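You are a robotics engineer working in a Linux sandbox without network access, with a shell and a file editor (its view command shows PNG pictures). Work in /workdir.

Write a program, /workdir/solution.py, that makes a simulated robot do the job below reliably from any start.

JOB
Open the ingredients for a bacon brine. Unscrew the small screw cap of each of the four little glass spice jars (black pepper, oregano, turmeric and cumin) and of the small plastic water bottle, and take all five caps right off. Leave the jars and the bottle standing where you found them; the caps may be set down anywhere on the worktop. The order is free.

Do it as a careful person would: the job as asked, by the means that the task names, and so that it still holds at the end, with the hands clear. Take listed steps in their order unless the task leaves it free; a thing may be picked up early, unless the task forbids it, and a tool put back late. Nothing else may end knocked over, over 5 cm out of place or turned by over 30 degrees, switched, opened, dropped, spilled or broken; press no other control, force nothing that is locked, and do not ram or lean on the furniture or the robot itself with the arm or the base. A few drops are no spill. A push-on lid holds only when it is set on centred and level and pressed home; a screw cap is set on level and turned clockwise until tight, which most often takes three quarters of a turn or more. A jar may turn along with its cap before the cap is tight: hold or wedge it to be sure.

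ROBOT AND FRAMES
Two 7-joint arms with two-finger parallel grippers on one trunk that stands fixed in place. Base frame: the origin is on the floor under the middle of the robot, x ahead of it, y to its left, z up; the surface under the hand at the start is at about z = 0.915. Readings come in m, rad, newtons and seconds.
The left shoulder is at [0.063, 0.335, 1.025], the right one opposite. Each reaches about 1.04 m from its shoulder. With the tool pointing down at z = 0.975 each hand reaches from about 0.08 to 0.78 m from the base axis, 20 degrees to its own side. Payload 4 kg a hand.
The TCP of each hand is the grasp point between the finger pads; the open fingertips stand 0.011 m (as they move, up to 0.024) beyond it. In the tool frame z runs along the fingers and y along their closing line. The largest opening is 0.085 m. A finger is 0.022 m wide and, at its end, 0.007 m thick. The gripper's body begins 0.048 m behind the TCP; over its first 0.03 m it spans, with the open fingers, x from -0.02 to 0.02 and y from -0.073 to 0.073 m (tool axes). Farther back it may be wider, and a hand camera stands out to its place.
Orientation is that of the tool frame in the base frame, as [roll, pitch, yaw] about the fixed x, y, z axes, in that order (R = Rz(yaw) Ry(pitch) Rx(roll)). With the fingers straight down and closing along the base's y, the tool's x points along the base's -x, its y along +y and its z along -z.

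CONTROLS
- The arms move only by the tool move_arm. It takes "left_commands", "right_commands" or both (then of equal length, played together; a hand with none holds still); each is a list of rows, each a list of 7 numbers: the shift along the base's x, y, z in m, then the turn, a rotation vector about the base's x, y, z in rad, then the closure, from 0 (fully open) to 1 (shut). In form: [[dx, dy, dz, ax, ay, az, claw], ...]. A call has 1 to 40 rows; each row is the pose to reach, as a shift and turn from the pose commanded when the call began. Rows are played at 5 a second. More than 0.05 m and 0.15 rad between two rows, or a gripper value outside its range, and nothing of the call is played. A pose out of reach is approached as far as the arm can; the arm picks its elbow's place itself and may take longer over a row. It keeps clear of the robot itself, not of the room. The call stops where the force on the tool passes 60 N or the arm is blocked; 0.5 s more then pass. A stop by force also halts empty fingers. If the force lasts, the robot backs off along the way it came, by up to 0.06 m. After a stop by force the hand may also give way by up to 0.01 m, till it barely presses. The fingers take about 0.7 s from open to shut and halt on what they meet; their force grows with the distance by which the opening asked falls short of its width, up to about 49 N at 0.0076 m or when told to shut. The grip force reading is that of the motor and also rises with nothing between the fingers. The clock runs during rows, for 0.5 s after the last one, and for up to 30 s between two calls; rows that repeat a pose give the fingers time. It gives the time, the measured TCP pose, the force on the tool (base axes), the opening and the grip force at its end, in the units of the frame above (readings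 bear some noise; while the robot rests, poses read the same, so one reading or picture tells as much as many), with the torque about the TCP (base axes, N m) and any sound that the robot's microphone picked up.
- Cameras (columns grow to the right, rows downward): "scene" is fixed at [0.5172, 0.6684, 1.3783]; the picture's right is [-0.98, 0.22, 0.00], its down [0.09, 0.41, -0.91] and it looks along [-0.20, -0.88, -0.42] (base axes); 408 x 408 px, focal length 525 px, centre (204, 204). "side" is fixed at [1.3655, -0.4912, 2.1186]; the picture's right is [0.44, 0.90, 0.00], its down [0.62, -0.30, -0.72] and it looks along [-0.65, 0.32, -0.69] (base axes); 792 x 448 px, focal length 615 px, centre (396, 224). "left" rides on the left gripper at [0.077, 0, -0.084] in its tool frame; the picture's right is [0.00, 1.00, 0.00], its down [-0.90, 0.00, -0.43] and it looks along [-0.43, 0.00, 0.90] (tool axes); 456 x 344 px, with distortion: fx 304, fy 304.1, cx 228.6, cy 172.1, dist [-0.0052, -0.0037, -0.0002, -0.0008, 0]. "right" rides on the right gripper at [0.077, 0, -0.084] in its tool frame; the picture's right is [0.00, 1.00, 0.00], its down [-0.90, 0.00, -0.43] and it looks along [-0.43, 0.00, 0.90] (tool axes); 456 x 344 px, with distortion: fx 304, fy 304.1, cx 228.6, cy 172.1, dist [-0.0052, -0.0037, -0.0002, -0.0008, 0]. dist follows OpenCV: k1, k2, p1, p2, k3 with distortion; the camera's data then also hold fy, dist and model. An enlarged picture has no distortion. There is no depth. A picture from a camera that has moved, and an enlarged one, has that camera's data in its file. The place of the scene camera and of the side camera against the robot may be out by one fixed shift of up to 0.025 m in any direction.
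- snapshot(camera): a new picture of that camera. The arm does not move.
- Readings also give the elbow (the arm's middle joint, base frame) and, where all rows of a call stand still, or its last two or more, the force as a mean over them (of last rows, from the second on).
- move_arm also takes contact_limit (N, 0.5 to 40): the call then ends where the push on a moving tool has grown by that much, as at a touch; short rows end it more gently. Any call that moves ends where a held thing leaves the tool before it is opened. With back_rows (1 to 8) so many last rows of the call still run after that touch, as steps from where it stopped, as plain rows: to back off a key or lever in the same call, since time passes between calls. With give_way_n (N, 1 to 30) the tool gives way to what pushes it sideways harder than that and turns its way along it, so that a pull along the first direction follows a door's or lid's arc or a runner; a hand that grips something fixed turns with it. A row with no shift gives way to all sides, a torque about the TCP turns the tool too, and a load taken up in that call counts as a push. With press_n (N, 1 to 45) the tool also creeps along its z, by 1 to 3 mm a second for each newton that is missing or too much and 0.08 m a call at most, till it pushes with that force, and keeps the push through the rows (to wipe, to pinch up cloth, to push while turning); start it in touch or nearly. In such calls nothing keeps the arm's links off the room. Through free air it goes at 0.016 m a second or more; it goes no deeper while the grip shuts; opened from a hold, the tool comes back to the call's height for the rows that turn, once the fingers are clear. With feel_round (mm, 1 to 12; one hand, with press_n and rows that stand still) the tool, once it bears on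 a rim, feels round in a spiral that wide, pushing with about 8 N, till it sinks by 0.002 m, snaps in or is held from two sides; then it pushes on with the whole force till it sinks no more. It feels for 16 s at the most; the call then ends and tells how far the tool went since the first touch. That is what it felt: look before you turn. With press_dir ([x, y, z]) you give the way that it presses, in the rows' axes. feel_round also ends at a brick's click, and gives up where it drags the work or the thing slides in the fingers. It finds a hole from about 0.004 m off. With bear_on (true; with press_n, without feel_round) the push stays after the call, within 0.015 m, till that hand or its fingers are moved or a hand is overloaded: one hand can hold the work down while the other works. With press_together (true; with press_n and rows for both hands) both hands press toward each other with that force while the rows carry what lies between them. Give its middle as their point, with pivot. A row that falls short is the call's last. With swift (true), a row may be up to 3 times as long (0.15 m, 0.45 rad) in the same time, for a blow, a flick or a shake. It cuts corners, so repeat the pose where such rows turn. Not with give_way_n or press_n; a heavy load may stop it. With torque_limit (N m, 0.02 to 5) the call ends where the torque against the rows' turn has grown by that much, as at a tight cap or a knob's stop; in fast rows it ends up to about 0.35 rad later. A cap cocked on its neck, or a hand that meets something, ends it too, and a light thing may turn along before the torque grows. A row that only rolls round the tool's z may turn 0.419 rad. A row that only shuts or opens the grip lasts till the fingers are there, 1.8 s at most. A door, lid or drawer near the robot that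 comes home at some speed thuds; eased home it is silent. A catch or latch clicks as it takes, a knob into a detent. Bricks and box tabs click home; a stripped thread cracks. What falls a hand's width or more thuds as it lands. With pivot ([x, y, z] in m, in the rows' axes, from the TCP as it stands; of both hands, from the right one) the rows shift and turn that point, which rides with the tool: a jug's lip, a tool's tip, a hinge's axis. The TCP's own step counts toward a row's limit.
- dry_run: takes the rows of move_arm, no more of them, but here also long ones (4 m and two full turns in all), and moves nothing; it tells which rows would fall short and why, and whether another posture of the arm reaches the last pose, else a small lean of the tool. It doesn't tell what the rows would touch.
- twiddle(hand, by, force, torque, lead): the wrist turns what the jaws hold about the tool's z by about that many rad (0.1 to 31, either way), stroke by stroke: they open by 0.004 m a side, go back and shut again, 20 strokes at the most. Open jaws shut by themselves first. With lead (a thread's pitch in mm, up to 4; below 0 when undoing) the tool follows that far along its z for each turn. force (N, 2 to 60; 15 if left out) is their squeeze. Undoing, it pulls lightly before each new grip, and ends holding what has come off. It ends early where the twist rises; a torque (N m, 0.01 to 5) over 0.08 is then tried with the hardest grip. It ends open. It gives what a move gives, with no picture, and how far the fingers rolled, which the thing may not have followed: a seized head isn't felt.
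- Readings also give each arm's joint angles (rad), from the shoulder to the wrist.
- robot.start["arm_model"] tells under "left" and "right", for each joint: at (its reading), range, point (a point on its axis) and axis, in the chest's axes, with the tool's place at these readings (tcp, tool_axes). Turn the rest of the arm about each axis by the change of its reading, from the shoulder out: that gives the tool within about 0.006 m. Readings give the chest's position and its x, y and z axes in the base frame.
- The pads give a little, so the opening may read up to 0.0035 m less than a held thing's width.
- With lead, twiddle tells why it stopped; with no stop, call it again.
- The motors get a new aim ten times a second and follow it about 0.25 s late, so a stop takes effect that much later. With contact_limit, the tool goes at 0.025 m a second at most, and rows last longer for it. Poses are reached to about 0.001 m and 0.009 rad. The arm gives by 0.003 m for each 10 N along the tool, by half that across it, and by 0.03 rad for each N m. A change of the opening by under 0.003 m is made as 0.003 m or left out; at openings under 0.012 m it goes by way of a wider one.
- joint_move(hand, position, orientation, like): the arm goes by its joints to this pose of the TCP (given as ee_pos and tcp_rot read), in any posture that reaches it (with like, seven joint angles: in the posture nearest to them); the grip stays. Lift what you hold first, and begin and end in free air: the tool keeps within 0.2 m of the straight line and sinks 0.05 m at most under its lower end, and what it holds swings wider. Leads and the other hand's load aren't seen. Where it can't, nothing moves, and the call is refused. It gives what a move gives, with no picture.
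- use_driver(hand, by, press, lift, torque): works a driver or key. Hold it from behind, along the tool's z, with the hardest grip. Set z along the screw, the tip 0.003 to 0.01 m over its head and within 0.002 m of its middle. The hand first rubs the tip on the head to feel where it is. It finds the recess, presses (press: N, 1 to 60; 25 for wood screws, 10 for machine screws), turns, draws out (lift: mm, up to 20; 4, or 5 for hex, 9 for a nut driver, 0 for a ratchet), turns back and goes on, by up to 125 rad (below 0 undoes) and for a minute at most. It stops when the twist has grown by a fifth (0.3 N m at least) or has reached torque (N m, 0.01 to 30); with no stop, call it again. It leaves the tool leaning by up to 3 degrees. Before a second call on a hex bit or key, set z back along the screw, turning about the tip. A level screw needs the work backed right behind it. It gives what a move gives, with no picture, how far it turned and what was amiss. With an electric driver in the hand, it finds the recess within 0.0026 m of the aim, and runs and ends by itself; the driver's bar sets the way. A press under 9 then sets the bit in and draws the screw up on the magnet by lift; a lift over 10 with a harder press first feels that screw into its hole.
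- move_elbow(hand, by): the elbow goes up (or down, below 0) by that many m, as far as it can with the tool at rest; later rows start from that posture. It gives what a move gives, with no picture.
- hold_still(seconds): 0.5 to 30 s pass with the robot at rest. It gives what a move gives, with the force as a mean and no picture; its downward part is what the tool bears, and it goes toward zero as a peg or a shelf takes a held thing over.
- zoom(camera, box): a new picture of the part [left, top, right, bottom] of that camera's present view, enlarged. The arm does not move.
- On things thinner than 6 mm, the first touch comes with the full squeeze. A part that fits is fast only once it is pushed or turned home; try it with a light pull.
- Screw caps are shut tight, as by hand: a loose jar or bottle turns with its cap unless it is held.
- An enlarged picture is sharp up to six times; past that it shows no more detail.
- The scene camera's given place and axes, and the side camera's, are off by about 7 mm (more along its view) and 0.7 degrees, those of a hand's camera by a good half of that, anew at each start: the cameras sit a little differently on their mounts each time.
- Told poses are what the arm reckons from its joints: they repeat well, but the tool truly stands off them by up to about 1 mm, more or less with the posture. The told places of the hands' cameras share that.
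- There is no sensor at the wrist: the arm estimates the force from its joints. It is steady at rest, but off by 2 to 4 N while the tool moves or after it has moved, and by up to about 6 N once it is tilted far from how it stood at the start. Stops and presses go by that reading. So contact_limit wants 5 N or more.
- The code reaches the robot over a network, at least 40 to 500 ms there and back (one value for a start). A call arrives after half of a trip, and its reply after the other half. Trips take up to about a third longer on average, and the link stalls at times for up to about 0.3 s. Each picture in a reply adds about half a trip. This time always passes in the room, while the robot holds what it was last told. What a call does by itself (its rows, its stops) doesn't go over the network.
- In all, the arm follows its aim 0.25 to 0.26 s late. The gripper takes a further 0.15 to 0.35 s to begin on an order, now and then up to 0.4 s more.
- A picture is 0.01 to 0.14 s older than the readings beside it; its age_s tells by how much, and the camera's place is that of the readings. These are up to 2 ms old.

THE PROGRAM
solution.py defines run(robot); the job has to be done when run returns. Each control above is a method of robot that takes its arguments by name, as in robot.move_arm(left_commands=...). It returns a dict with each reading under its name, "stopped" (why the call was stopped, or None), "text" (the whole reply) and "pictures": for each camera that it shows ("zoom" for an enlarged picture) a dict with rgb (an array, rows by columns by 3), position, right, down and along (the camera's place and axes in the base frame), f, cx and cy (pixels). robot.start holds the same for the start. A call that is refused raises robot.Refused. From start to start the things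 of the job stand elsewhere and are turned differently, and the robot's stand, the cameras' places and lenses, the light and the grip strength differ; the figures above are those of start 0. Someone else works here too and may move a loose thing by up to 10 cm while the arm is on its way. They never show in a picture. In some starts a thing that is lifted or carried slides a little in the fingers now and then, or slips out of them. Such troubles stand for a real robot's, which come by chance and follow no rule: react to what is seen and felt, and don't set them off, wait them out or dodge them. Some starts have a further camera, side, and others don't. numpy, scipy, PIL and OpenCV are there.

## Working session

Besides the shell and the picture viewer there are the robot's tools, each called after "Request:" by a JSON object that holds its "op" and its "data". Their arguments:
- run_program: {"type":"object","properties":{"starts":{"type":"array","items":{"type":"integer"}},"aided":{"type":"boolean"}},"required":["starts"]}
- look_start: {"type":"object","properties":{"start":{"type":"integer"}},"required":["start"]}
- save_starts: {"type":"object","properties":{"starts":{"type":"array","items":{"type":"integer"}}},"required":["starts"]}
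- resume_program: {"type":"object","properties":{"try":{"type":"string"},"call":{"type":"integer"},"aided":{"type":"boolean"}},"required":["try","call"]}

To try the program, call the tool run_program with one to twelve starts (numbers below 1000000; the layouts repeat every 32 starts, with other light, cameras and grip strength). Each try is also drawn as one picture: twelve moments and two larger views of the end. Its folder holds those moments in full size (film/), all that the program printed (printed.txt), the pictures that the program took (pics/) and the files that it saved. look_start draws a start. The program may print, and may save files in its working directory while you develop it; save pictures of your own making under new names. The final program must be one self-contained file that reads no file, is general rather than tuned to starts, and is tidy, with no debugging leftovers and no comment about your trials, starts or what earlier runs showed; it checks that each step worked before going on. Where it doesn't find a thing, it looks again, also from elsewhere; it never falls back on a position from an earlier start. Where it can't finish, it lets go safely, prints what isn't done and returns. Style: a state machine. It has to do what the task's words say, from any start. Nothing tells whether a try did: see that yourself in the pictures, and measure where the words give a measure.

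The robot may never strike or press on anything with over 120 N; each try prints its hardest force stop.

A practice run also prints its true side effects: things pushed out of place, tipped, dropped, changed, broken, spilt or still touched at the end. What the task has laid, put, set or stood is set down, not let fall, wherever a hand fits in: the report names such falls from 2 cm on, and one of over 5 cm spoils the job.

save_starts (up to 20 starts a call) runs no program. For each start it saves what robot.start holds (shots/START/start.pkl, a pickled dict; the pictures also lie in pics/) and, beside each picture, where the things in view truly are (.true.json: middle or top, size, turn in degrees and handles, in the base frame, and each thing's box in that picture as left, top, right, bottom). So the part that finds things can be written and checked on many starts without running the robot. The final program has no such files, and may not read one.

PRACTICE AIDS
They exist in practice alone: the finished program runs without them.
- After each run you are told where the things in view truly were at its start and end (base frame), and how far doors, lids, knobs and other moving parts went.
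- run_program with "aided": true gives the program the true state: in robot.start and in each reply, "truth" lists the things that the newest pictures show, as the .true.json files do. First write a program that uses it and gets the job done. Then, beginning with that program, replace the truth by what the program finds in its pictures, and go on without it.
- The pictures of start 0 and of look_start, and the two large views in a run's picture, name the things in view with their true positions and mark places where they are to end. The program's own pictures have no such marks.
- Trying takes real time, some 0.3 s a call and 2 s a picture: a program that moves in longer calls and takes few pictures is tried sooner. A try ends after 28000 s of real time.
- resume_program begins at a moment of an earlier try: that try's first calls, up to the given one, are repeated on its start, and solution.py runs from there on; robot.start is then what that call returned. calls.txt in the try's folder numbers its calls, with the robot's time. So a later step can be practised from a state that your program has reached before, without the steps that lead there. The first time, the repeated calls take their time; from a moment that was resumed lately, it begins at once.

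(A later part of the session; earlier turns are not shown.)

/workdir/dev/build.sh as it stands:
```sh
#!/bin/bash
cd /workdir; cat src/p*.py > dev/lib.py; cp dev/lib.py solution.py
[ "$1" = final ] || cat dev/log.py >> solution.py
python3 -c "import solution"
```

```bash
cd /workdir; cat src/p1_kin.py src/p2_model.py src/p4_plan.py
```

```text
# ---------------------------------------------------------------- poses and kinematics

def unit(vector):
    return np.asarray(vector, float) / np.linalg.norm(vector)


def heading(angle):
    return np.array([np.cos(angle), np.sin(angle), 0.0])


def turn(rotation_vector):
    return Rotation.from_rotvec(rotation_vector).as_matrix()


def frame(z, x):
    """Axes with the given z, and x as near to the given one as it can be."""
    z = unit(z)
    x = unit(x - z * np.dot(x, z))
    return np.column_stack([x, np.cross(z, x), z])


def facing_down(roll, lean):
    """Tool axes with the fingers down, the camera toward the heading roll and the wrist leant that way."""
    return frame(-UP * np.cos(lean) - heading(roll) * np.sin(lean), heading(roll))


def blend(start, end, count):
    """Poses in equal steps after start, up to end."""
    twist = Rotation.from_matrix(end[1] @ start[1].T).as_rotvec()
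    return [(start[0] + (end[0] - start[0]) * share, turn(twist * share) @ start[1])
            for share in np.arange(1, count + 1) / count]


class Arm:
    """Forward and inverse kinematics of one arm, for many postures at a time."""

    def __init__(self, start, hand):
        model = start["arm_model"][hand]
        chest, chest_axes = np.array(start["chest position"]), np.array(start["chest axes"])
        self.limit = np.array(model["range"])
        self.points = np.array(model["point"]) @ chest_axes + chest
        self.axes = np.array([unit(axis) for axis in np.array(model["axis"]) @ chest_axes])
        self.tcp = np.array(model["tcp"]) @ chest_axes + chest
        self.tool = (np.array(model["tool_axes"]) @ chest_axes).T
        self.tcp, self.tool, self.points, self.axes = (
            part[0] for part in self.forward(-np.array(model["at"])))
        self.upper = np.linalg.norm(self.points[3] - self.points[1])
        self.lower = np.linalg.norm(self.points[5] - self.points[3])
        self.wrist = (self.points[5] - self.tcp) @ self.tool

    def forward(self, joints):
        """TCP, tool axes, joint places and joint axes."""
        joints = np.atleast_2d(joints)
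        spin, shift = np.tile(np.eye(3), (len(joints), 1, 1)), np.zeros((len(joints), 3))
        places, axes = [], []
        for point, axis, angle in zip(self.points, self.axes, joints.T):
            places.append(spin @ point + shift)
            axes.append(spin @ axis)
            spin = spin @ turn(np.outer(angle, axis))
            shift = places[-1] - spin @ point
        return spin @ self.tcp + shift, spin @ self.tool, np.stack(places, 1), np.stack(axes, 1)

    def inverse(self, poses):
        """Elbow-up joints (pose, wrist branch, joint) and their room to the limits, in rad."""
        tools = np.array([pose[1] for pose in poses])
        wrists = np.array([pose[0] for pose in poses]) + tools @ self.wrist
        reach = wrists - self.points[1]
        cosine = ((reach ** 2).sum(1) - self.upper ** 2 - self.lower ** 2) / (2 * self.upper * self.lower)
        joints = np.zeros((len(poses), 7))
        joints[:, 0] = np.arctan2(reach[:, 1], reach[:, 0]) * self.axes[0, 2]
        joints[:, 3] = bend = np.arccos(np.clip(cosine, -0.95, 0.99))
        joints[:, 1] = (np.arctan2(np.hypot(reach[:, 0], reach[:, 1]), reach[:, 2])
                        - np.arctan2(self.lower * np.sin(bend), self.upper + self.lower * np.cos(bend)))
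        moving = [0, 1, 3]
        for _ in range(4):
            _, _, places, axes = self.forward(joints)
            slope = np.cross(axes[:, moving], places[:, 5:6] - places[:, moving])
            step = np.linalg.solve(slope @ slope.transpose(0, 2, 1) + 1e-5 * np.eye(3),
                                   slope @ (wrists - places[:, 5])[..., None])
            joints[:, moving] += np.clip(step[..., 0], -0.3, 0.3)
        _, straight, places, _ = self.forward(joints)
        basis = frame(self.axes[4], np.cross(self.axes[5], self.axes[4]))
        rest = basis.T @ self.tool @ straight.transpose(0, 2, 1) @ tools @ self.tool.T @ basis
        joints[:, 4] = np.arctan2(rest[:, 1, 2], rest[:, 0, 2])
        joints[:, 5] = np.arccos(np.clip(rest[:, 2, 2], -1, 1))
        joints[:, 6] = np.arctan2(rest[:, 2, 1], -rest[:, 2, 0]) * np.sign(self.axes[4] @ self.axes[6])
        flipped = joints * [1, 1, 1, 1, 1, -1, 1] + [0, 0, 0, 0, np.pi, 0, np.pi]
        joints = (np.stack([joints, flipped], 1) + np.pi) % (2 * np.pi) - np.pi
        spare = np.array([0.3, 0.1, 0.3, 0.05, 0.25, 0.0, 0.3])
        room = (np.minimum(joints - self.limit[:, 0], self.limit[:, 1] - joints) - spare).min(2)
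        room = np.minimum(room, np.minimum(joints[..., 3] - 0.25, np.abs(joints[..., 5]) - 0.25))
        room[np.linalg.norm(wrists - places[:, 5], axis=1) > 0.002] = -1.0
        return joints, room


# ---------------------------------------------------------------- clearances

def fingertip(opening):
    """How far the fingertips stand beyond the TCP at an opening."""
    return np.sqrt(0.0572 ** 2 - (opening / 2 - 0.0062) ** 2) - 0.0332


def box_skin(*spans):
    """Points about 1 cm apart on the faces of a box."""
    ticks = [np.linspace(low, high, int(np.ceil(abs(high - low) / 0.011)) + 1) for low, high in spans]
    grid = np.array(list(product(*ticks)))
    return grid[((grid == grid.min(0)) | (grid == grid.max(0))).any(1)]


@lru_cache(maxsize=None)
def hand_shape(opening):
    """The hand as rows of x, y, z and radius in the tool frame."""
    half, tip = opening / 2, fingertip(opening)
    finger = np.vstack([
        box_skin((-0.011, 0.011), (half, half + 0.0075), (tip - 0.038, tip)),
        box_skin((-0.011, 0.011), (half + 0.007, half + 0.014), (tip - 0.046, tip - 0.006)),
        box_skin((-0.015, 0.015), (half + 0.008, half + 0.033), (tip - 0.056, tip - 0.046)),
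        box_skin((-0.019, 0.019), (0.0, min(half + 0.04, 0.076)), (tip - 0.075, -0.048)),
        box_skin((-0.019, 0.019), (0.0, np.clip(half + 0.033, 0.067, 0.074)), (-0.098, tip - 0.075)),
        box_skin((-0.018, 0.018), (half, half + 0.01), (-0.048, tip - 0.044))])
    camera = box_skin((-0.013, 0.013), (-0.017, 0.017), (-0.013, 0.013)) @ turn([0, 0.4445, 0])
    collar = [0.038 * heading(angle) + z * UP for angle in np.arange(20) * np.pi / 10 for z in (-0.105, -0.117)]
    skin = np.vstack([
        finger, finger * [1, -1, 1], camera + [0.081, 0.0, -0.101], collar,
        box_skin((-0.055, -0.031), (-0.018, 0.018), (-0.123, -0.086)),
        box_skin((0.035, 0.079), (-0.045, 0.045), (-0.170, -0.140))])
    wrist = [(0, 0, z, 0.04) for z in np.arange(-0.135, -0.25, -0.02)] + [(0, 0, -0.275, 0.05), (0, 0, -0.31, 0.062)]
    return np.vstack([np.column_stack([skin, np.zeros(len(skin))]), [(0.052, 0, -0.118, 0.012)], wrist])


def hand_body(pose, opening):
    shape = hand_shape(round(opening, 3))
    return np.column_stack([shape[:, :3] @ pose[1].T + pose[0], shape[:, 3]])


def arm_body(arm, joints, opening):
    """The whole arm as balls; the links are padded, since the robot picks its own elbow."""
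    tcp, tool, places, _ = (part[0] for part in arm.forward(joints))
    links = np.vstack([np.linspace(places[1], places[3], 7), np.linspace(places[3], places[5], 8)[1:-1]])
    radii = np.interp(np.arange(len(links)), [0, 6, 12], [0.065, 0.085, 0.058])
    return np.vstack([hand_body((tcp, tool), opening), np.column_stack([links, radii])])


class Solid:
    """A body that tells how far other bodies are from it, up to 10 cm."""

    def __init__(self, body):
        self.skin = cKDTree(body[body[:, 3] == 0, :3])
        self.balls = body[body[:, 3] > 0]

    def gap(self, body):
        to_skin = self.skin.query(body[:, :3], distance_upper_bound=0.19)[0]
        to_balls = (np.linalg.norm(body[:, None, :3] - self.balls[:, :3], axis=2) - self.balls[:, 3]).min(1)
        return min(0.1, (np.minimum(to_skin, to_balls) - body[:, 3]).min())


class Room:
    """What an arm has to clear: the worktop, the clutter round it, the trunk and some things."""

    def __init__(self, worktop, things):
        self.worktop = worktop
        self.cylinders = np.array([(0.0, 0.0, 0.05, 1.7)] + [row for thing in things for row in thing.cylinders()])

    def gap(self, body):
        x, y, radius, top = self.cylinders.T
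        beside = np.column_stack([np.hypot(body[:, :1] - x, body[:, 1:2] - y) - radius,
                                  self.worktop.to_clutter(body)])
        above = body[:, 2:3] - np.append(top, TABLE_Z + Worktop.CLUTTER_HEIGHT)
        gaps = np.hypot(np.maximum(beside, 0), np.maximum(above, 0)) + np.minimum(np.maximum(beside, above), 0)
        to_table = body[:, 2] - TABLE_Z + 0.01
        to_side = np.maximum(0.70 - np.abs(body[:, 1]), body[:, 2] - 1.35)
        return (np.minimum(gaps.min(1), np.minimum(to_table, to_side)) - body[:, 3]).min()


# ---------------------------------------------------------------- planning

ROLL_STEP = np.radians(10)
ROLLS = ROLL_STEP * np.arange(36)
LEANS = (0.0, -0.22, 0.22, -0.44, 0.44, -0.66, 0.66)
CRUISE_Z = 1.21
STANDOFF = 0.022
LOOK_RISE = 0.04
CARRY_RISE = 0.032
HOLD_SLACK = 0.02
CAP_SLACK = 0.012
LEAST_GAP = 0.006
ROUTE_GAP = 0.03
FAIR_SCORE = 2.3
GOOD_SCORE = 3.2


@dataclass
class Plan:
    """How one container is opened: who holds it and from where, and how the other hand turns the cap."""
    thing: Thing
    holder: str
    grip: Grip
    approach: float
    branch: int
    lean: float
    stroke: tuple
    score: float

    @property
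    def turner(self):
        return OTHER[self.holder]

    @property
    def key(self):
        return self.thing.name, self.holder, self.approach

    def hold_poses(self):
        return hold_poses(self.thing, self.grip, self.approach)

    def cap_pose(self, roll, rise=0.0):
        return cap_pose(self.thing.kind, self.thing.place, roll, self.lean, rise)


def hold_opening(kind):
    return min(kind.width + HOLD_SLACK, FULL_OPEN)


def hold_poses(thing, grip, approach):
    """The holder's way: cruising, just above the container, beside it and round it."""
    ahead = heading(approach)
    tool = frame(ahead * np.cos(grip.tilt) - UP * np.sin(grip.tilt), -UP if grip.camera_below else UP)
    around = thing.place - grip.setback * ahead + grip.height * UP
    beside = around - STANDOFF * ahead
    above = beside + (thing.kind.cap_top + 0.04 - grip.height) * UP
    cruising = beside + (max(CRUISE_Z, above[2] + 0.03) - beside[2]) * UP
    return [(point, tool) for point in (cruising, above, beside, around)]


def cap_pose(kind, place, roll, lean, rise=0.0):
    """The turning hand on a cap, with its fingertips just short of the cap's lower edge."""
    tool = facing_down(roll, lean)
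    return place + (kind.cap_foot + 0.0015 + rise) * UP - fingertip(kind.cap_width) * tool[:, 2], tool


@lru_cache(maxsize=None)
def hand_to_hand(kind, grip, lean):
    """The gap between the two hands for each roll, counted from the holder's approach."""
    thing = Thing(kind, "", np.zeros(3))
    holder = Solid(hand_body(hold_poses(thing, grip, 0.0)[-1], kind.width))
    half = [holder.gap(hand_body(cap_pose(kind, thing.place, roll, lean), kind.cap_width + CAP_SLACK))
            for roll in ROLLS[:len(ROLLS) // 2 + 1]]
    return np.array(half + half[-2:0:-1])


def roll_gaps(arm, room, kind, place, lean):
    """The turning hand's gap to the room for each roll; below 0 where the arm can't take it."""
    poses = [cap_pose(kind, place, roll, lean, rise) for rise in (0.0, LOOK_RISE) for roll in ROLLS]
    joints, spare = arm.inverse(poses)
    usable = ((spare[:, 0] > 0) & (np.abs(joints[:, 0, 6]) < 2.4)).reshape(2, -1).all(0)
    return np.array([room.gap(hand_body(pose, kind.cap_width + CAP_SLACK)) if good else -1.0
                     for pose, good in zip(poses, usable)])


def best_stroke(gaps):
    """The worth of the best run of neighbouring rolls, and its first and last roll."""
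    best, least = (-np.inf, None), gaps
    for steps in range(1, 11):
        least = np.minimum(least, np.roll(gaps, -steps))
        first = int(least.argmax())
        worth = min(least[first], 0.016) / 0.016 + 0.8 * np.sqrt(steps / 10)
        if steps >= 3 and least[first] >= LEAST_GAP and worth > best[0]:
            best = worth, (ROLLS[first], ROLLS[first] + steps * ROLL_STEP)
    return best


def holds(arm, room, thing):
    """The ways in which an arm can hold a container: grip, index of the approach, wrist branch and worth."""
    ways = list(product(thing.kind.grips, range(len(ROLLS))))
    joints, spare = arm.inverse([pose for grip, index in ways for pose in hold_poses(thing, grip, ROLLS[index])])
    joints, spare = joints.reshape(len(ways), -1, 2, 7), spare.reshape(len(ways), -1, 2).min(1)
    spare[np.abs(np.diff(joints, axis=1)).max(axis=(1, 3)) > 1.0] = -1.0
    found = []
    for (grip, index), postures, left in zip(ways, joints, spare):
        branch = int(left.argmax())
        if left[branch] > 0:
            gap = min(room.gap(arm_body(arm, posture, hold_opening(thing.kind))) for posture in postures[2:, branch])
            if gap >= LEAST_GAP:
                found.append((grip, index, branch, 1.5 * min(gap, 0.025) / 0.025 + 2.0 * min(left[branch], 0.35)))
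    return found


def cruise_over(arm, pose):
    """A pose over the given one and over all containers, leant toward the shoulder as far as reach asks."""
    point = pose[0] + max(CRUISE_Z - pose[0][2], 0.02) * UP
    hinge = unit(np.cross(UP, arm.points[1] - point))
    options = [(point, turn(hinge * lean) @ pose[1]) for lean in (0.0, 0.12, 0.24, 0.36, 0.5, 0.65)]
    return max(options, key=lambda option: min(path_room(arm, blend(pose, option, 4)), 0.12))


def path_room(arm, poses):
    """The least room to the joint limits along poses with the wrist bent down; below 0 if the joints jump."""
    joints, spare = arm.inverse(poses)
    return spare[:, 0].min() if np.abs(np.diff(joints[:, 0], axis=0)).max() < 1.0 else -1.0


def arms_fit(arms, room, plan):
    """Whether the turning arm clears the holding arm and the room on its way down and all through its stroke."""
    kind, holder, turner = plan.thing.kind, arms[plan.holder], arms[plan.turner]
    holding = Solid(arm_body(holder, holder.inverse(plan.hold_poses()[-1:])[0][0, plan.branch], kind.width))

    def least_gap(poses):
        bodies = (arm_body(turner, posture, kind.cap_width + CAP_SLACK) for posture in turner.inverse(poses)[0][:, 0])
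        return min(min(room.gap(body), holding.gap(body)) for body in bodies)

    poses = [plan.cap_pose(roll, rise) for roll in np.linspace(*plan.stroke, 3) for rise in (0.0, 0.02, LOOK_RISE)]
    way_in = blend(poses[-1], cruise_over(turner, poses[-1]), 3)
    return least_gap(poses + way_in) >= LEAST_GAP - 0.001 and least_gap(way_in[-1:]) > 0.02


def plan_openings(arms, worktop, things, thing):
    """Yields the ways to open a container where it stands, the best first."""
    room = Room(worktop, [other for other in things if other is not thing])
    plans = []
    for holder in HANDS:
        ways = holds(arms[holder], room, thing)
        for lean in LEANS if ways else ():
            gaps = roll_gaps(arms[OTHER[holder]], room, thing.kind, thing.place, lean)
            for grip, index, branch, hold_worth in ways if gaps.max() > 0 else ():
                worth, stroke = best_stroke(np.minimum(gaps, np.roll(hand_to_hand(thing.kind, grip, lean), index)))
                if stroke:
                    score = hold_worth + worth - 1.2 * abs(lean)
                    plans.append(Plan(thing, holder, grip, ROLLS[index], branch, lean, stroke, score))
    plans.sort(key=lambda plan: -plan.score)
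    return (plan for plan in plans if arms_fit(arms, room, plan))
```

```bash
cd /workdir; cat src/p5_plan2.py src/p6_drive.py dev/log.py dev/logs.py dev/t10.py dev/sum.sh; ls runs
```

```text
def spots_round(place, distances, count):
    return [place + distance * heading(angle) for distance in distances
            for angle in np.arange(count) * 2 * np.pi / count]


def plan_carry(arms, worktop, things, thing, goal):
    """The hand, roll and lean with which to shift a container by its top; None if there are none."""
    room = Room(worktop, [other for other in things if other is not thing])
    track = np.linspace(thing.place, goal, 8)
    if room.gap(np.column_stack([track[1:] + 0.05 * UP, np.full(7, thing.kind.width / 2)])) < LEAST_GAP:
        return None
    options = []
    for hand, lean in product(HANDS, LEANS):
        gaps = np.min([roll_gaps(arms[hand], room, thing.kind, place, lean) for place in track[[0, 3, 7]]], axis=0)
        gaps = np.minimum(gaps, np.minimum(np.roll(gaps, 1), np.roll(gaps, -1)) + 0.02)
        if gaps.max() >= LEAST_GAP:
            options.append((min(gaps.max(), 0.02) / 0.02 - abs(lean), hand, ROLLS[gaps.argmax()], lean))
    return max(options)[1:] if options else None


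def plan_work_place(arms, worktop, things, thing):
    """A near place where a hemmed-in container can be opened well; None if there is none."""
    others = [other for other in things if other is not thing]
    room, found = Room(worktop, others), []
    for distance in (0.03, 0.055, 0.08, 0.12):
        spots = [spot for spot in spots_round(thing.place, [distance], 12)
                 if worktop.to_rim(spot[None])[0] > thing.kind.width / 2 + 0.02]
        spots.sort(key=lambda spot: -room.gap(np.array([[*(spot + 0.1 * UP), 0.0]])))
        for spot in spots[:6]:
            plan = next(plan_openings(arms, worktop, others, Thing(thing.kind, thing.colour, spot)), None)
            if plan and plan_carry(arms, worktop, things, thing, spot):
                found.append((plan.score - 8.0 * distance, len(found), spot))
                if plan.score >= GOOD_SCORE:
                    return spot
    return max(found)[2] if found else None


def plan_set_down(arms, worktop, things, plan, roll, holding):
    """The turner's way from the lifted cap to a free spot, as poses, and that spot; None if there is none."""
    kind, arm, place = plan.thing.kind, arms[plan.turner], plan.thing.place
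    room = Room(worktop, things)
    beside = Room(worktop, [other for other in things if other is not plan.thing])
    leaving = Solid(np.vstack([hand_body(pose, hold_opening(kind)) for pose in plan.hold_poses()[1:3]]))
    shut = [other.place for other in things if not (other.opened or other.loose_cap or other is plan.thing)]
    options = []
    for spot in spots_round(place, (0.075, 0.10, 0.13, 0.16, 0.2, 0.25), 18):
        ball = np.array([[*(spot + 0.03 * UP), kind.cap_width / 2]])
        if worktop.to_rim(spot[None])[0] > 0.055 and min(room.gap(ball), leaving.gap(ball)) > 0.015:
            nearest = min([np.linalg.norm(spot - other) for other in shut], default=1.0)
            worth = 10.0 * min(nearest, 0.2) - 6.0 * np.linalg.norm(spot - place)
            options += [(worth - 0.25 * abs(swing), spot, roll + swing)
                        for swing in (0.0, 0.4, -0.4, 0.8, -0.8, 1.3, -1.3)]
    options.sort(key=lambda option: -option[0])
    lifted = plan.cap_pose(roll, CARRY_RISE)
    for margin in (0.014, LEAST_GAP):
        for _, spot, end_roll in options:
            down = cap_pose(kind, spot - kind.cap_foot * UP, end_roll, plan.lean)
            over = cap_pose(kind, spot, end_roll, plan.lean, CARRY_RISE)
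            opened = hand_body(down, kind.cap_width + CAP_SLACK)
            if min(room.gap(opened[opened[:, 2] > TABLE_Z + 0.008]), holding.gap(opened)) < margin:
                continue
            across, sinking = blend(lifted, over, 6), blend(over, down, 4)
            if path_room(arm, [lifted] + across + sinking) <= 0:
                continue
            bodies = [arm_body(arm, posture, kind.cap_width + CAP_SLACK) for posture in
                      arm.inverse(across + sinking[:-1] + blend(over, cruise_over(arm, over), 2))[0][:, 0]]
            if min(min(beside.gap(body), holding.gap(body)) for body in bodies) >= margin:
                return [over, down], spot
    return None


def view_pose(eye, target, picture_down):
    """The tool pose that puts the hand's camera at eye, looking at target."""
    camera = frame(target - eye, picture_down) @ turn(-UP * np.pi / 2)
    tool = camera @ CAMERA_AXES.T
    return eye - tool @ CAMERA_PLACE, tool


def in_sight(eye, target, solids, room):
    """Whether nothing stands between eye and a cap at target."""
    way = target - eye
    ray = np.linspace(eye, target - 0.03 * unit(way), 24)
    ray = np.column_stack([ray, np.linspace(0.0, 0.016, len(ray))])
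    return all(body.gap(ray) > 0 for body in [*solids, room])


def plan_views(arm, posture, target, solids, room):
    """Yields postures from which a hand sees target past the solids, those near the given posture first."""
    poses = []
    for distance, climb, bearing, spin in product((0.32, 0.4, 0.48), (0.7, 0.9, 1.1, 1.3), ROLLS[::3], ROLLS[::9]):
        eye = target + distance * (np.cos(climb) * heading(bearing) + np.sin(climb) * UP)
        pose = view_pose(eye, target, heading(bearing + spin))
        if pose[0][2] >= CRUISE_Z:
            poses.append(pose)
    joints, spare = arm.inverse(poses)
    for index in np.argsort(np.linalg.norm(joints[:, 0] - posture, axis=1)):
        if spare[index, 0] > 0.05:
            body, pose = arm_body(arm, joints[index, 0], FULL_OPEN), poses[index]
            if (min(solid.gap(body) for solid in [*solids, room]) > 0.04
                    and in_sight(pose[0] + pose[1] @ CAMERA_PLACE, target, solids, room)):
                yield joints[index, 0]


def rest_posture(arm, hand):
    """A posture high on the arm's own side, out of the other arm's way."""
    tool = frame(np.array([0.75, -0.1 * SIDE[hand], -0.65]), UP)
    return arm.inverse([(np.array([0.42, 0.42 * SIDE[hand], 1.36]), tool)])[0][0, 0]


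def plan_route(arm, start, goal, rest, opening, obstacles, barred):
    """Postures through which an arm's joints can go to goal, not first to a barred one; None if none is clear."""
    def gap(posture):
        body = arm_body(arm, posture, opening)
        return min(obstacle.gap(body) for obstacle in obstacles)

    def is_clear(here, there):
        leg = np.linspace(here, there, int(np.abs(there - here).max() / 0.12) + 2)
        points = arm.forward(leg)[0]
        line = points[-1] - points[0]
        along = np.clip((points - points[0]) @ line / max(line @ line, 1e-9), 0, 1)
        if (np.linalg.norm(points - points[0] - np.outer(along, line), axis=1).max() > 0.17
                or points[:, 2].min() < min(points[0, 2], points[-1, 2]) - 0.035):
            return False
        needed = np.minimum(ROUTE_GAP, np.linspace(gap(here), gap(there), len(leg)) - 0.004)
        return all(gap(posture) >= least for posture, least in zip(leg[1:-1], needed[1:-1]))

    if gap(goal) < 0.012:
        return None
    raised = np.array([0.0, -0.3, 0.0, -0.1, 0.0, 0.0, 0.0])
    stops = [rest, start + raised, goal + raised]
    for (here, there), share, lift, wrist in product(((start, goal), (start, rest), (rest, goal)),
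                                                     (0.33, 0.67), (0.0, 1.0), (0.8, -0.8)):
        stop = here + (there - here) * share + lift * raised
        if stop[5] * wrist > -0.4:
            stop[5] = wrist * max(stop[5] / wrist, 1.0)
            stops.append(stop)
    stops = [start, goal] + [stop for stop in stops if abs(stop[5]) > 0.6 and gap(stop) >= ROUTE_GAP]
    queue, reached = [(0.0, 0.0, [0])], set()
    while queue:
        _, cost, path = heappop(queue)
        here = stops[path[-1]]
        if path[-1] in reached or (len(path) > 1 and not is_clear(stops[path[-2]], here)):
            continue
        if here is goal:
            return [stops[index] for index in path[1:]]
        reached.add(path[-1])
        for index, there in enumerate(stops):
            if index not in reached and (len(path) > 1 or all(np.abs(there - bar).max() > 0.02 for bar in barred)):
                total = cost + np.abs(there - here).max() + 0.5
                heappush(queue, (total + np.abs(goal - there).max(), total, path + [index]))
    return None

# ---------------------------------------------------------------- moving

class Setback(Exception):
    """A step didn't work out."""


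class Driver:
    """Moves the arms and keeps the newest readings."""

    def __init__(self, robot):
        self.robot, self.now = robot, robot.start
        self.arms = {hand: Arm(robot.start, hand) for hand in HANDS}
        self.claw = {hand: 0.0 for hand in HANDS}
        self.aim = {hand: self.pose(hand) for hand in HANDS}

    def pose(self, hand):
        return np.array(self.now[f"{hand}_ee_pos"]), Rotation.from_euler("xyz", self.now[f"{hand}_tcp_rot"]).as_matrix()

    def joints(self, hand):
        return np.array(self.now[f"{hand}_joint angles"])

    def opening(self, hand):
        return float(np.clip(self.now[f"{hand}_gripper_width"], 0.0, FULL_OPEN))

    def solid(self, hand):
        return Solid(arm_body(self.arms[hand], self.joints(hand), self.opening(hand)))

    def rows(self, hand, poses, step):
        start = last = self.aim[hand]
        rows = []
        for pose in poses:
            angle = Rotation.from_matrix(pose[1] @ last[1].T).magnitude()
            count = int(np.ceil(max(np.linalg.norm(pose[0] - last[0]) / step, angle / 0.14, 1)))
            rows += [[*(point - start[0]).tolist(), *Rotation.from_matrix(tool @ start[1].T).as_rotvec().tolist(),
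                      self.claw[hand]] for point, tool in blend(last, pose, count)]
            last = pose
        return rows

    def is_at(self, hand, pose, tolerance):
        point, tool = self.pose(hand)
        return (np.linalg.norm(point - pose[0]) < tolerance
                and Rotation.from_matrix(tool @ pose[1].T).magnitude() < 12 * tolerance)

    def can_follow(self, hand, poses):
        reply = self.robot.dry_run(**{f"{hand}_commands": self.rows(hand, poses, 0.045)[:40]})
        return not any("fall short" in key for key in reply)

    def follow(self, hand, poses, step=0.035, **limits):
        """Sends a hand through poses and tells whether all its rows were played in full."""
        rows = self.rows(hand, poses, step)
        if len(rows) > 40:
            poses = poses if len(poses) > 1 else blend(self.aim[hand], poses[0], 2)
            return all(self.follow(hand, part, step, **limits)
                       for part in (poses[:len(poses) // 2], poses[len(poses) // 2:]))
        self.now = self.robot.move_arm(**{f"{hand}_commands": rows}, **limits)
        played = not (self.now["stopped"] or any("out of reach" in key for key in self.now))
        self.aim[hand] = poses[-1] if played else self.pose(hand)
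        return played

    def move(self, hand, poses, step=0.035, loaded=False):
        """Takes a hand through poses. Under load it may stand a little off; free, that is made up for."""
        played = self.follow(hand, poses, step)
        if played and not loaded and not self.is_at(hand, poses[-1], 0.0025):
            self.aim[hand] = self.pose(hand)
            played = self.follow(hand, poses[-1:], step)
        if not (played and self.is_at(hand, poses[-1], 0.008 if loaded else 0.004)):
            raise Setback(f"the {hand} hand didn't get where it was sent ({self.now['stopped'] or 'out of reach'})")

    def creep(self, hand, pose):
        """Moves slowly and stops at a touch. A stop that doesn't recur was only the force estimate's drift."""
        for _ in range(3):
            before = self.pose(hand)[0]
            if self.follow(hand, [pose], 0.005, contact_limit=8.0) or self.is_at(hand, (before, pose[1]), 0.004):
                break
        return self.is_at(hand, pose, 0.003)

    def swing(self, hand, posture):
        """Goes by the joints to a posture; False if the robot finds no way there."""
        point, tool = (part[0] for part in self.arms[hand].forward(posture)[:2])
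        try:
            self.now = self.robot.joint_move(hand=hand, position=point.tolist(), like=posture.tolist(),
                                             orientation=Rotation.from_matrix(tool).as_euler("xyz").tolist())
        except self.robot.Refused:
            return False
        self.aim[hand] = point, tool
        if self.now["stopped"] or not self.is_at(hand, (point, tool), 0.01):
            self.aim[hand] = self.pose(hand)
            raise Setback(f"the {hand} arm was held up ({self.now['stopped']})")
        return True

    def set_opening(self, hand, opening):
        """Opens or shuts the fingers; 0 grips with full force."""
        self.claw[hand] = float(np.clip(1 - opening / FULL_OPEN, 0, 1))
        for _ in range(3):
            self.now = self.robot.move_arm(**{f"{hand}_commands": [[0.0] * 6 + [self.claw[hand]]]})
            if abs(self.opening(hand) - opening) < 0.004 or (opening == 0 and self.now[f"{hand}_gripper_force"] > 15):
                return
        raise Setback(f"the {hand} fingers didn't follow")

    def holds(self, hand, width, tolerance=0.005):
        return abs(self.opening(hand) - width) < tolerance and self.now[f"{hand}_gripper_force"] > 10

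    def picture(self, hand):
        self.now = self.robot.hold_still(seconds=0.5)
        return self.robot.snapshot(camera=hand)["pictures"][hand]



# ======== development logging (not part of the final program)
import pickle, time, traceback
np.set_printoptions(precision=4, suppress=True, linewidth=200)
LOG = []
import builtins
TEXT = []
def print(*a):
    line = ' '.join(str(x) for x in a); TEXT.append(line)
    if not line.startswith((' ', '>', 'opened')): builtins.print(line[:200])
class Spy:
    def __init__(s, robot):
        s.r = robot; s.start = robot.start; s.Refused = robot.Refused; s.truth = robot.start.get('truth'); s.t = 0; s.n = 0; s.state = ''
    def note(s, truth):
        for t in truth or []:
            if t['name'] not in ('spice jar', 'water bottle'): continue
            c = np.array(t['centre']); seen = s.__dict__.setdefault('seen', [])
            if not any(np.linalg.norm(c - p) < 0.004 for p in seen):
                seen.append(c); print('  TRUTH at #%d' % s.n, t['name'], c, t.get('yaw'))
    def __getattr__(s, name):
        f = getattr(s.r, name)
        def g(**k):
            s.n += 1
            try: o = f(**k)
            except s.Refused as e:
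                print('  #%d REFUSED' % s.n, name, str(e)[:300], {a: b for a, b in k.items() if 'commands' not in a}); raise
            s.t = o.get('time_s', s.t)
            ex = [l for l in o['text'].split('\n') if not l.startswith(('time_s', 'left_', 'right_', 'chest', 'left joints allow', 'right joints allow'))]
            if name == 'snapshot':
                s.note(o.get('truth')); s.truth = o.get('truth'); h = k['camera']; p = dict(o['pictures'][h])
                p['rgb'] = cv2.imencode('.png', p['rgb'])[1]
                LOG.append((s.n, s.state, h, p, s.last[h + '_gripper_width'], s.truth))
            elif name == 'dry_run':
                if 'short' in o['text']: print('  #%d dry' % s.n, o['text'][:300])
            else:
                s.last = o
                if name != 'hold_still':
                    h = k.get('hand') or ('left' if 'left_commands' in k else 'right')
                    print('    #%d %.0fs %s %s n%d' % (s.n, s.t, name[:5], h[0], len(k.get(h + '_commands', []))), o[h + '_ee_pos'], 'F', o[h + '_wrist_force'], 'Mz', o[h + '_moment'][2], 'w', o[h + '_gripper_width'], o[h + '_gripper_force'], 'q', np.round(o[h + '_joint angles'], 2).tolist(), ('EXTRA ' + str(ex)[:400]) if ex else '', o['stopped'] or '')
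            return o
        return g
def run(robot):
    spy = Spy(robot); job = Job(spy)
    for nm in 'survey choose make_room put_back approach hold centre unscrew set_down let_go recover finish'.split():
        def wrap(f, nm=nm):
            def g():
                spy.state = nm; t0 = time.process_time(); print('> %s t=%.0f call %d' % (nm, spy.t, spy.n))
                r = f()
                if nm == 'survey':
                    for t in job.things: print('   found', t.kind.name, t.colour, t.place[:2], 'loose' * t.loose_cap, 'open' * t.opened, len(t.track))
                    print('   cal', job.calibration.errors)
                if nm == 'choose' and job.plan and r.__name__ in ('approach', 'make_room'):
                    p = job.plan; print('   plan', p.thing, p.holder, p.grip, 'az %.0f b%d lean %.2f stroke %s score %.2f' % (np.degrees(p.approach), p.branch, p.lean, np.degrees(p.stroke), p.score))
                if nm == 'centre': print('   centred', job.thing.place[:2], [(t['centre'], t['yaw']) for t in spy.truth or [] if t['name'] == 'lid' and np.linalg.norm(t['centre'][:2] - job.thing.place[:2]) < 0.03])
                if time.process_time() - t0 > 5: print('   cpu %.1f' % (time.process_time() - t0))
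                return r
            g.__name__ = nm
            return g
        setattr(job, nm, wrap(getattr(job, nm)))
    try: job.run()
    finally: pickle.dump(LOG, open('log.pkl', 'wb')); open('log.txt', 'w').write('\n'.join(TEXT) + '\n')
import sys, pickle
sys.path.insert(0,'dev')
from lib import *
np.set_printoptions(precision=4, suppress=True, linewidth=220)
def load(d):
    out=[]
    for n,state,h,p,w,truth in pickle.load(open(d+'/log.pkl','rb')):
        p=dict(p); p['rgb']=cv2.imdecode(p['rgb'],1); out.append((n,state,h,p,w,truth))
    return out
def draw(h,p,w,label=''):
    s=Shot(h,p,w); im=cv2.undistort(p['rgb'],s.lens,np.array(p['dist']))[...,::-1].copy()
    ss=sight_caps(s)
    for x in ss:
        o=cap_outline(s,x.kind,x.place+(cap_height(x.kind,x.loose_cap)-TABLE_Z)*UP)[0]
        cv2.polylines(im,[o.round().astype(np.int32)],True,(255,0,255) if x.merit>0.7 else (255,255,0),1)
    cv2.putText(im,label,(3,12),0,0.45,(0,0,255),1)
    return im,ss
def sheet(ims,cols,path='dev/m.png'):
    while len(ims)%cols: ims.append(np.zeros_like(ims[0]))
    cv2.imwrite(path,np.vstack([np.hstack(ims[i:i+cols]) for i in range(0,len(ims),cols)]))
if __name__=='__main__':
    ims=[]
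    for a in sys.argv[1:]:
        d,r=a.split(':'); lo,hi=map(int,r.split('-'))
        for n,state,h,p,w,truth in load('runs/'+d):
            if lo<=n<=hi:
                im,ss=draw(h,p,w,f'{d} #{n} {state} {h}'); ims.append(im)
                print(d,n,h,[(x.kind.name[:5],x.colour,'loose'*x.loose_cap,round(float(x.merit),2),x.place[:2].round(3).tolist()) for x in ss])
    sheet(ims,3)
import sys; sys.path.insert(0,'dev')
from logs import *
ims=[]
for d in sys.argv[1:]:
    L=load(d); T={}
    for l in L:
        for t in l[5] or []:
            if t['name'] in('spice jar','water bottle'):
                c=np.array(t['centre'][:2]+[TABLE_Z]); k=next((k for k in T if np.linalg.norm(T[k][0]-c)<0.06),len(T)); T[k]=(c,t['name'])
    row=[]
    for c,name in T.values():
        n=0
        for _,state,h,p,w,t in L[-6:]:
            s=Shot(h,p,w); im=cv2.undistort(p['rgb'],s.lens,np.array(p['dist']))[...,::-1]
            H=0.05 if name[0]=='s' else 0.12; px=s.project(c+H*UP); r=34 if name[0]=='s' else 68
            if n<2 and 30<px[0]<426 and 30<px[1]<250:
                a=cv2.getRectSubPix(np.ascontiguousarray(im),(2*r,2*r),tuple(map(float,px))); a=cv2.resize(a,(136,136),interpolation=cv2.INTER_CUBIC)
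                m=cv2.getRectSubPix((255*~((s.value>0.42)&(s.saturation<0.2))).astype(np.uint8),(2*r,2*r),tuple(map(float,px))); m=cv2.resize(m,(136,136))
                row.append(np.vstack([a,np.dstack([m]*3)])); n+=1
    ims+= (row+[np.zeros_like(row[0])]*10)[:10]
sheet(ims,10)
#!/bin/bash
for d in "$@"; do echo "=== $d"; grep -v '^    #\|^   found\|^   cal\|^> \(hold\|centre\|unscrew\|set_down\|let_go\|choose\|approach\|recover\)\|^opened' $d/log.txt | sed 's/Grip(tilt=/G(/; s/camera_below=//; s/height=//; s/setback=//; s/spice jar with the //' | cut -c1-200; grep '^    #' $d/log.txt | grep -i 'EXTRA\|contact\|force\|block\|touch' | cut -c1-420; done
003_start0
004_start0
005_start0
006_start0
007_start1
007_start12
007_start2
007_start3
007_start5
007_start7
008_start104
008_start106
008_start111
008_start113
008_start114
008_start115
008_start117
008_start118
008_start120
008_start121
008_start122
008_start124
009_start104
009_start106
009_start111
009_start113
009_start114
009_start115
009_start117
009_start118
009_start120
009_start121
009_start122
009_start124
```

```bash
cd /workdir; dev/build.sh; tail -3 solution.py
```

```text
        setattr(job, nm, wrap(getattr(job, nm)))
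    try: job.run()
    finally: pickle.dump(LOG, open('log.pkl', 'wb')); open('log.txt', 'w').write('\n'.join(TEXT) + '\n')
```

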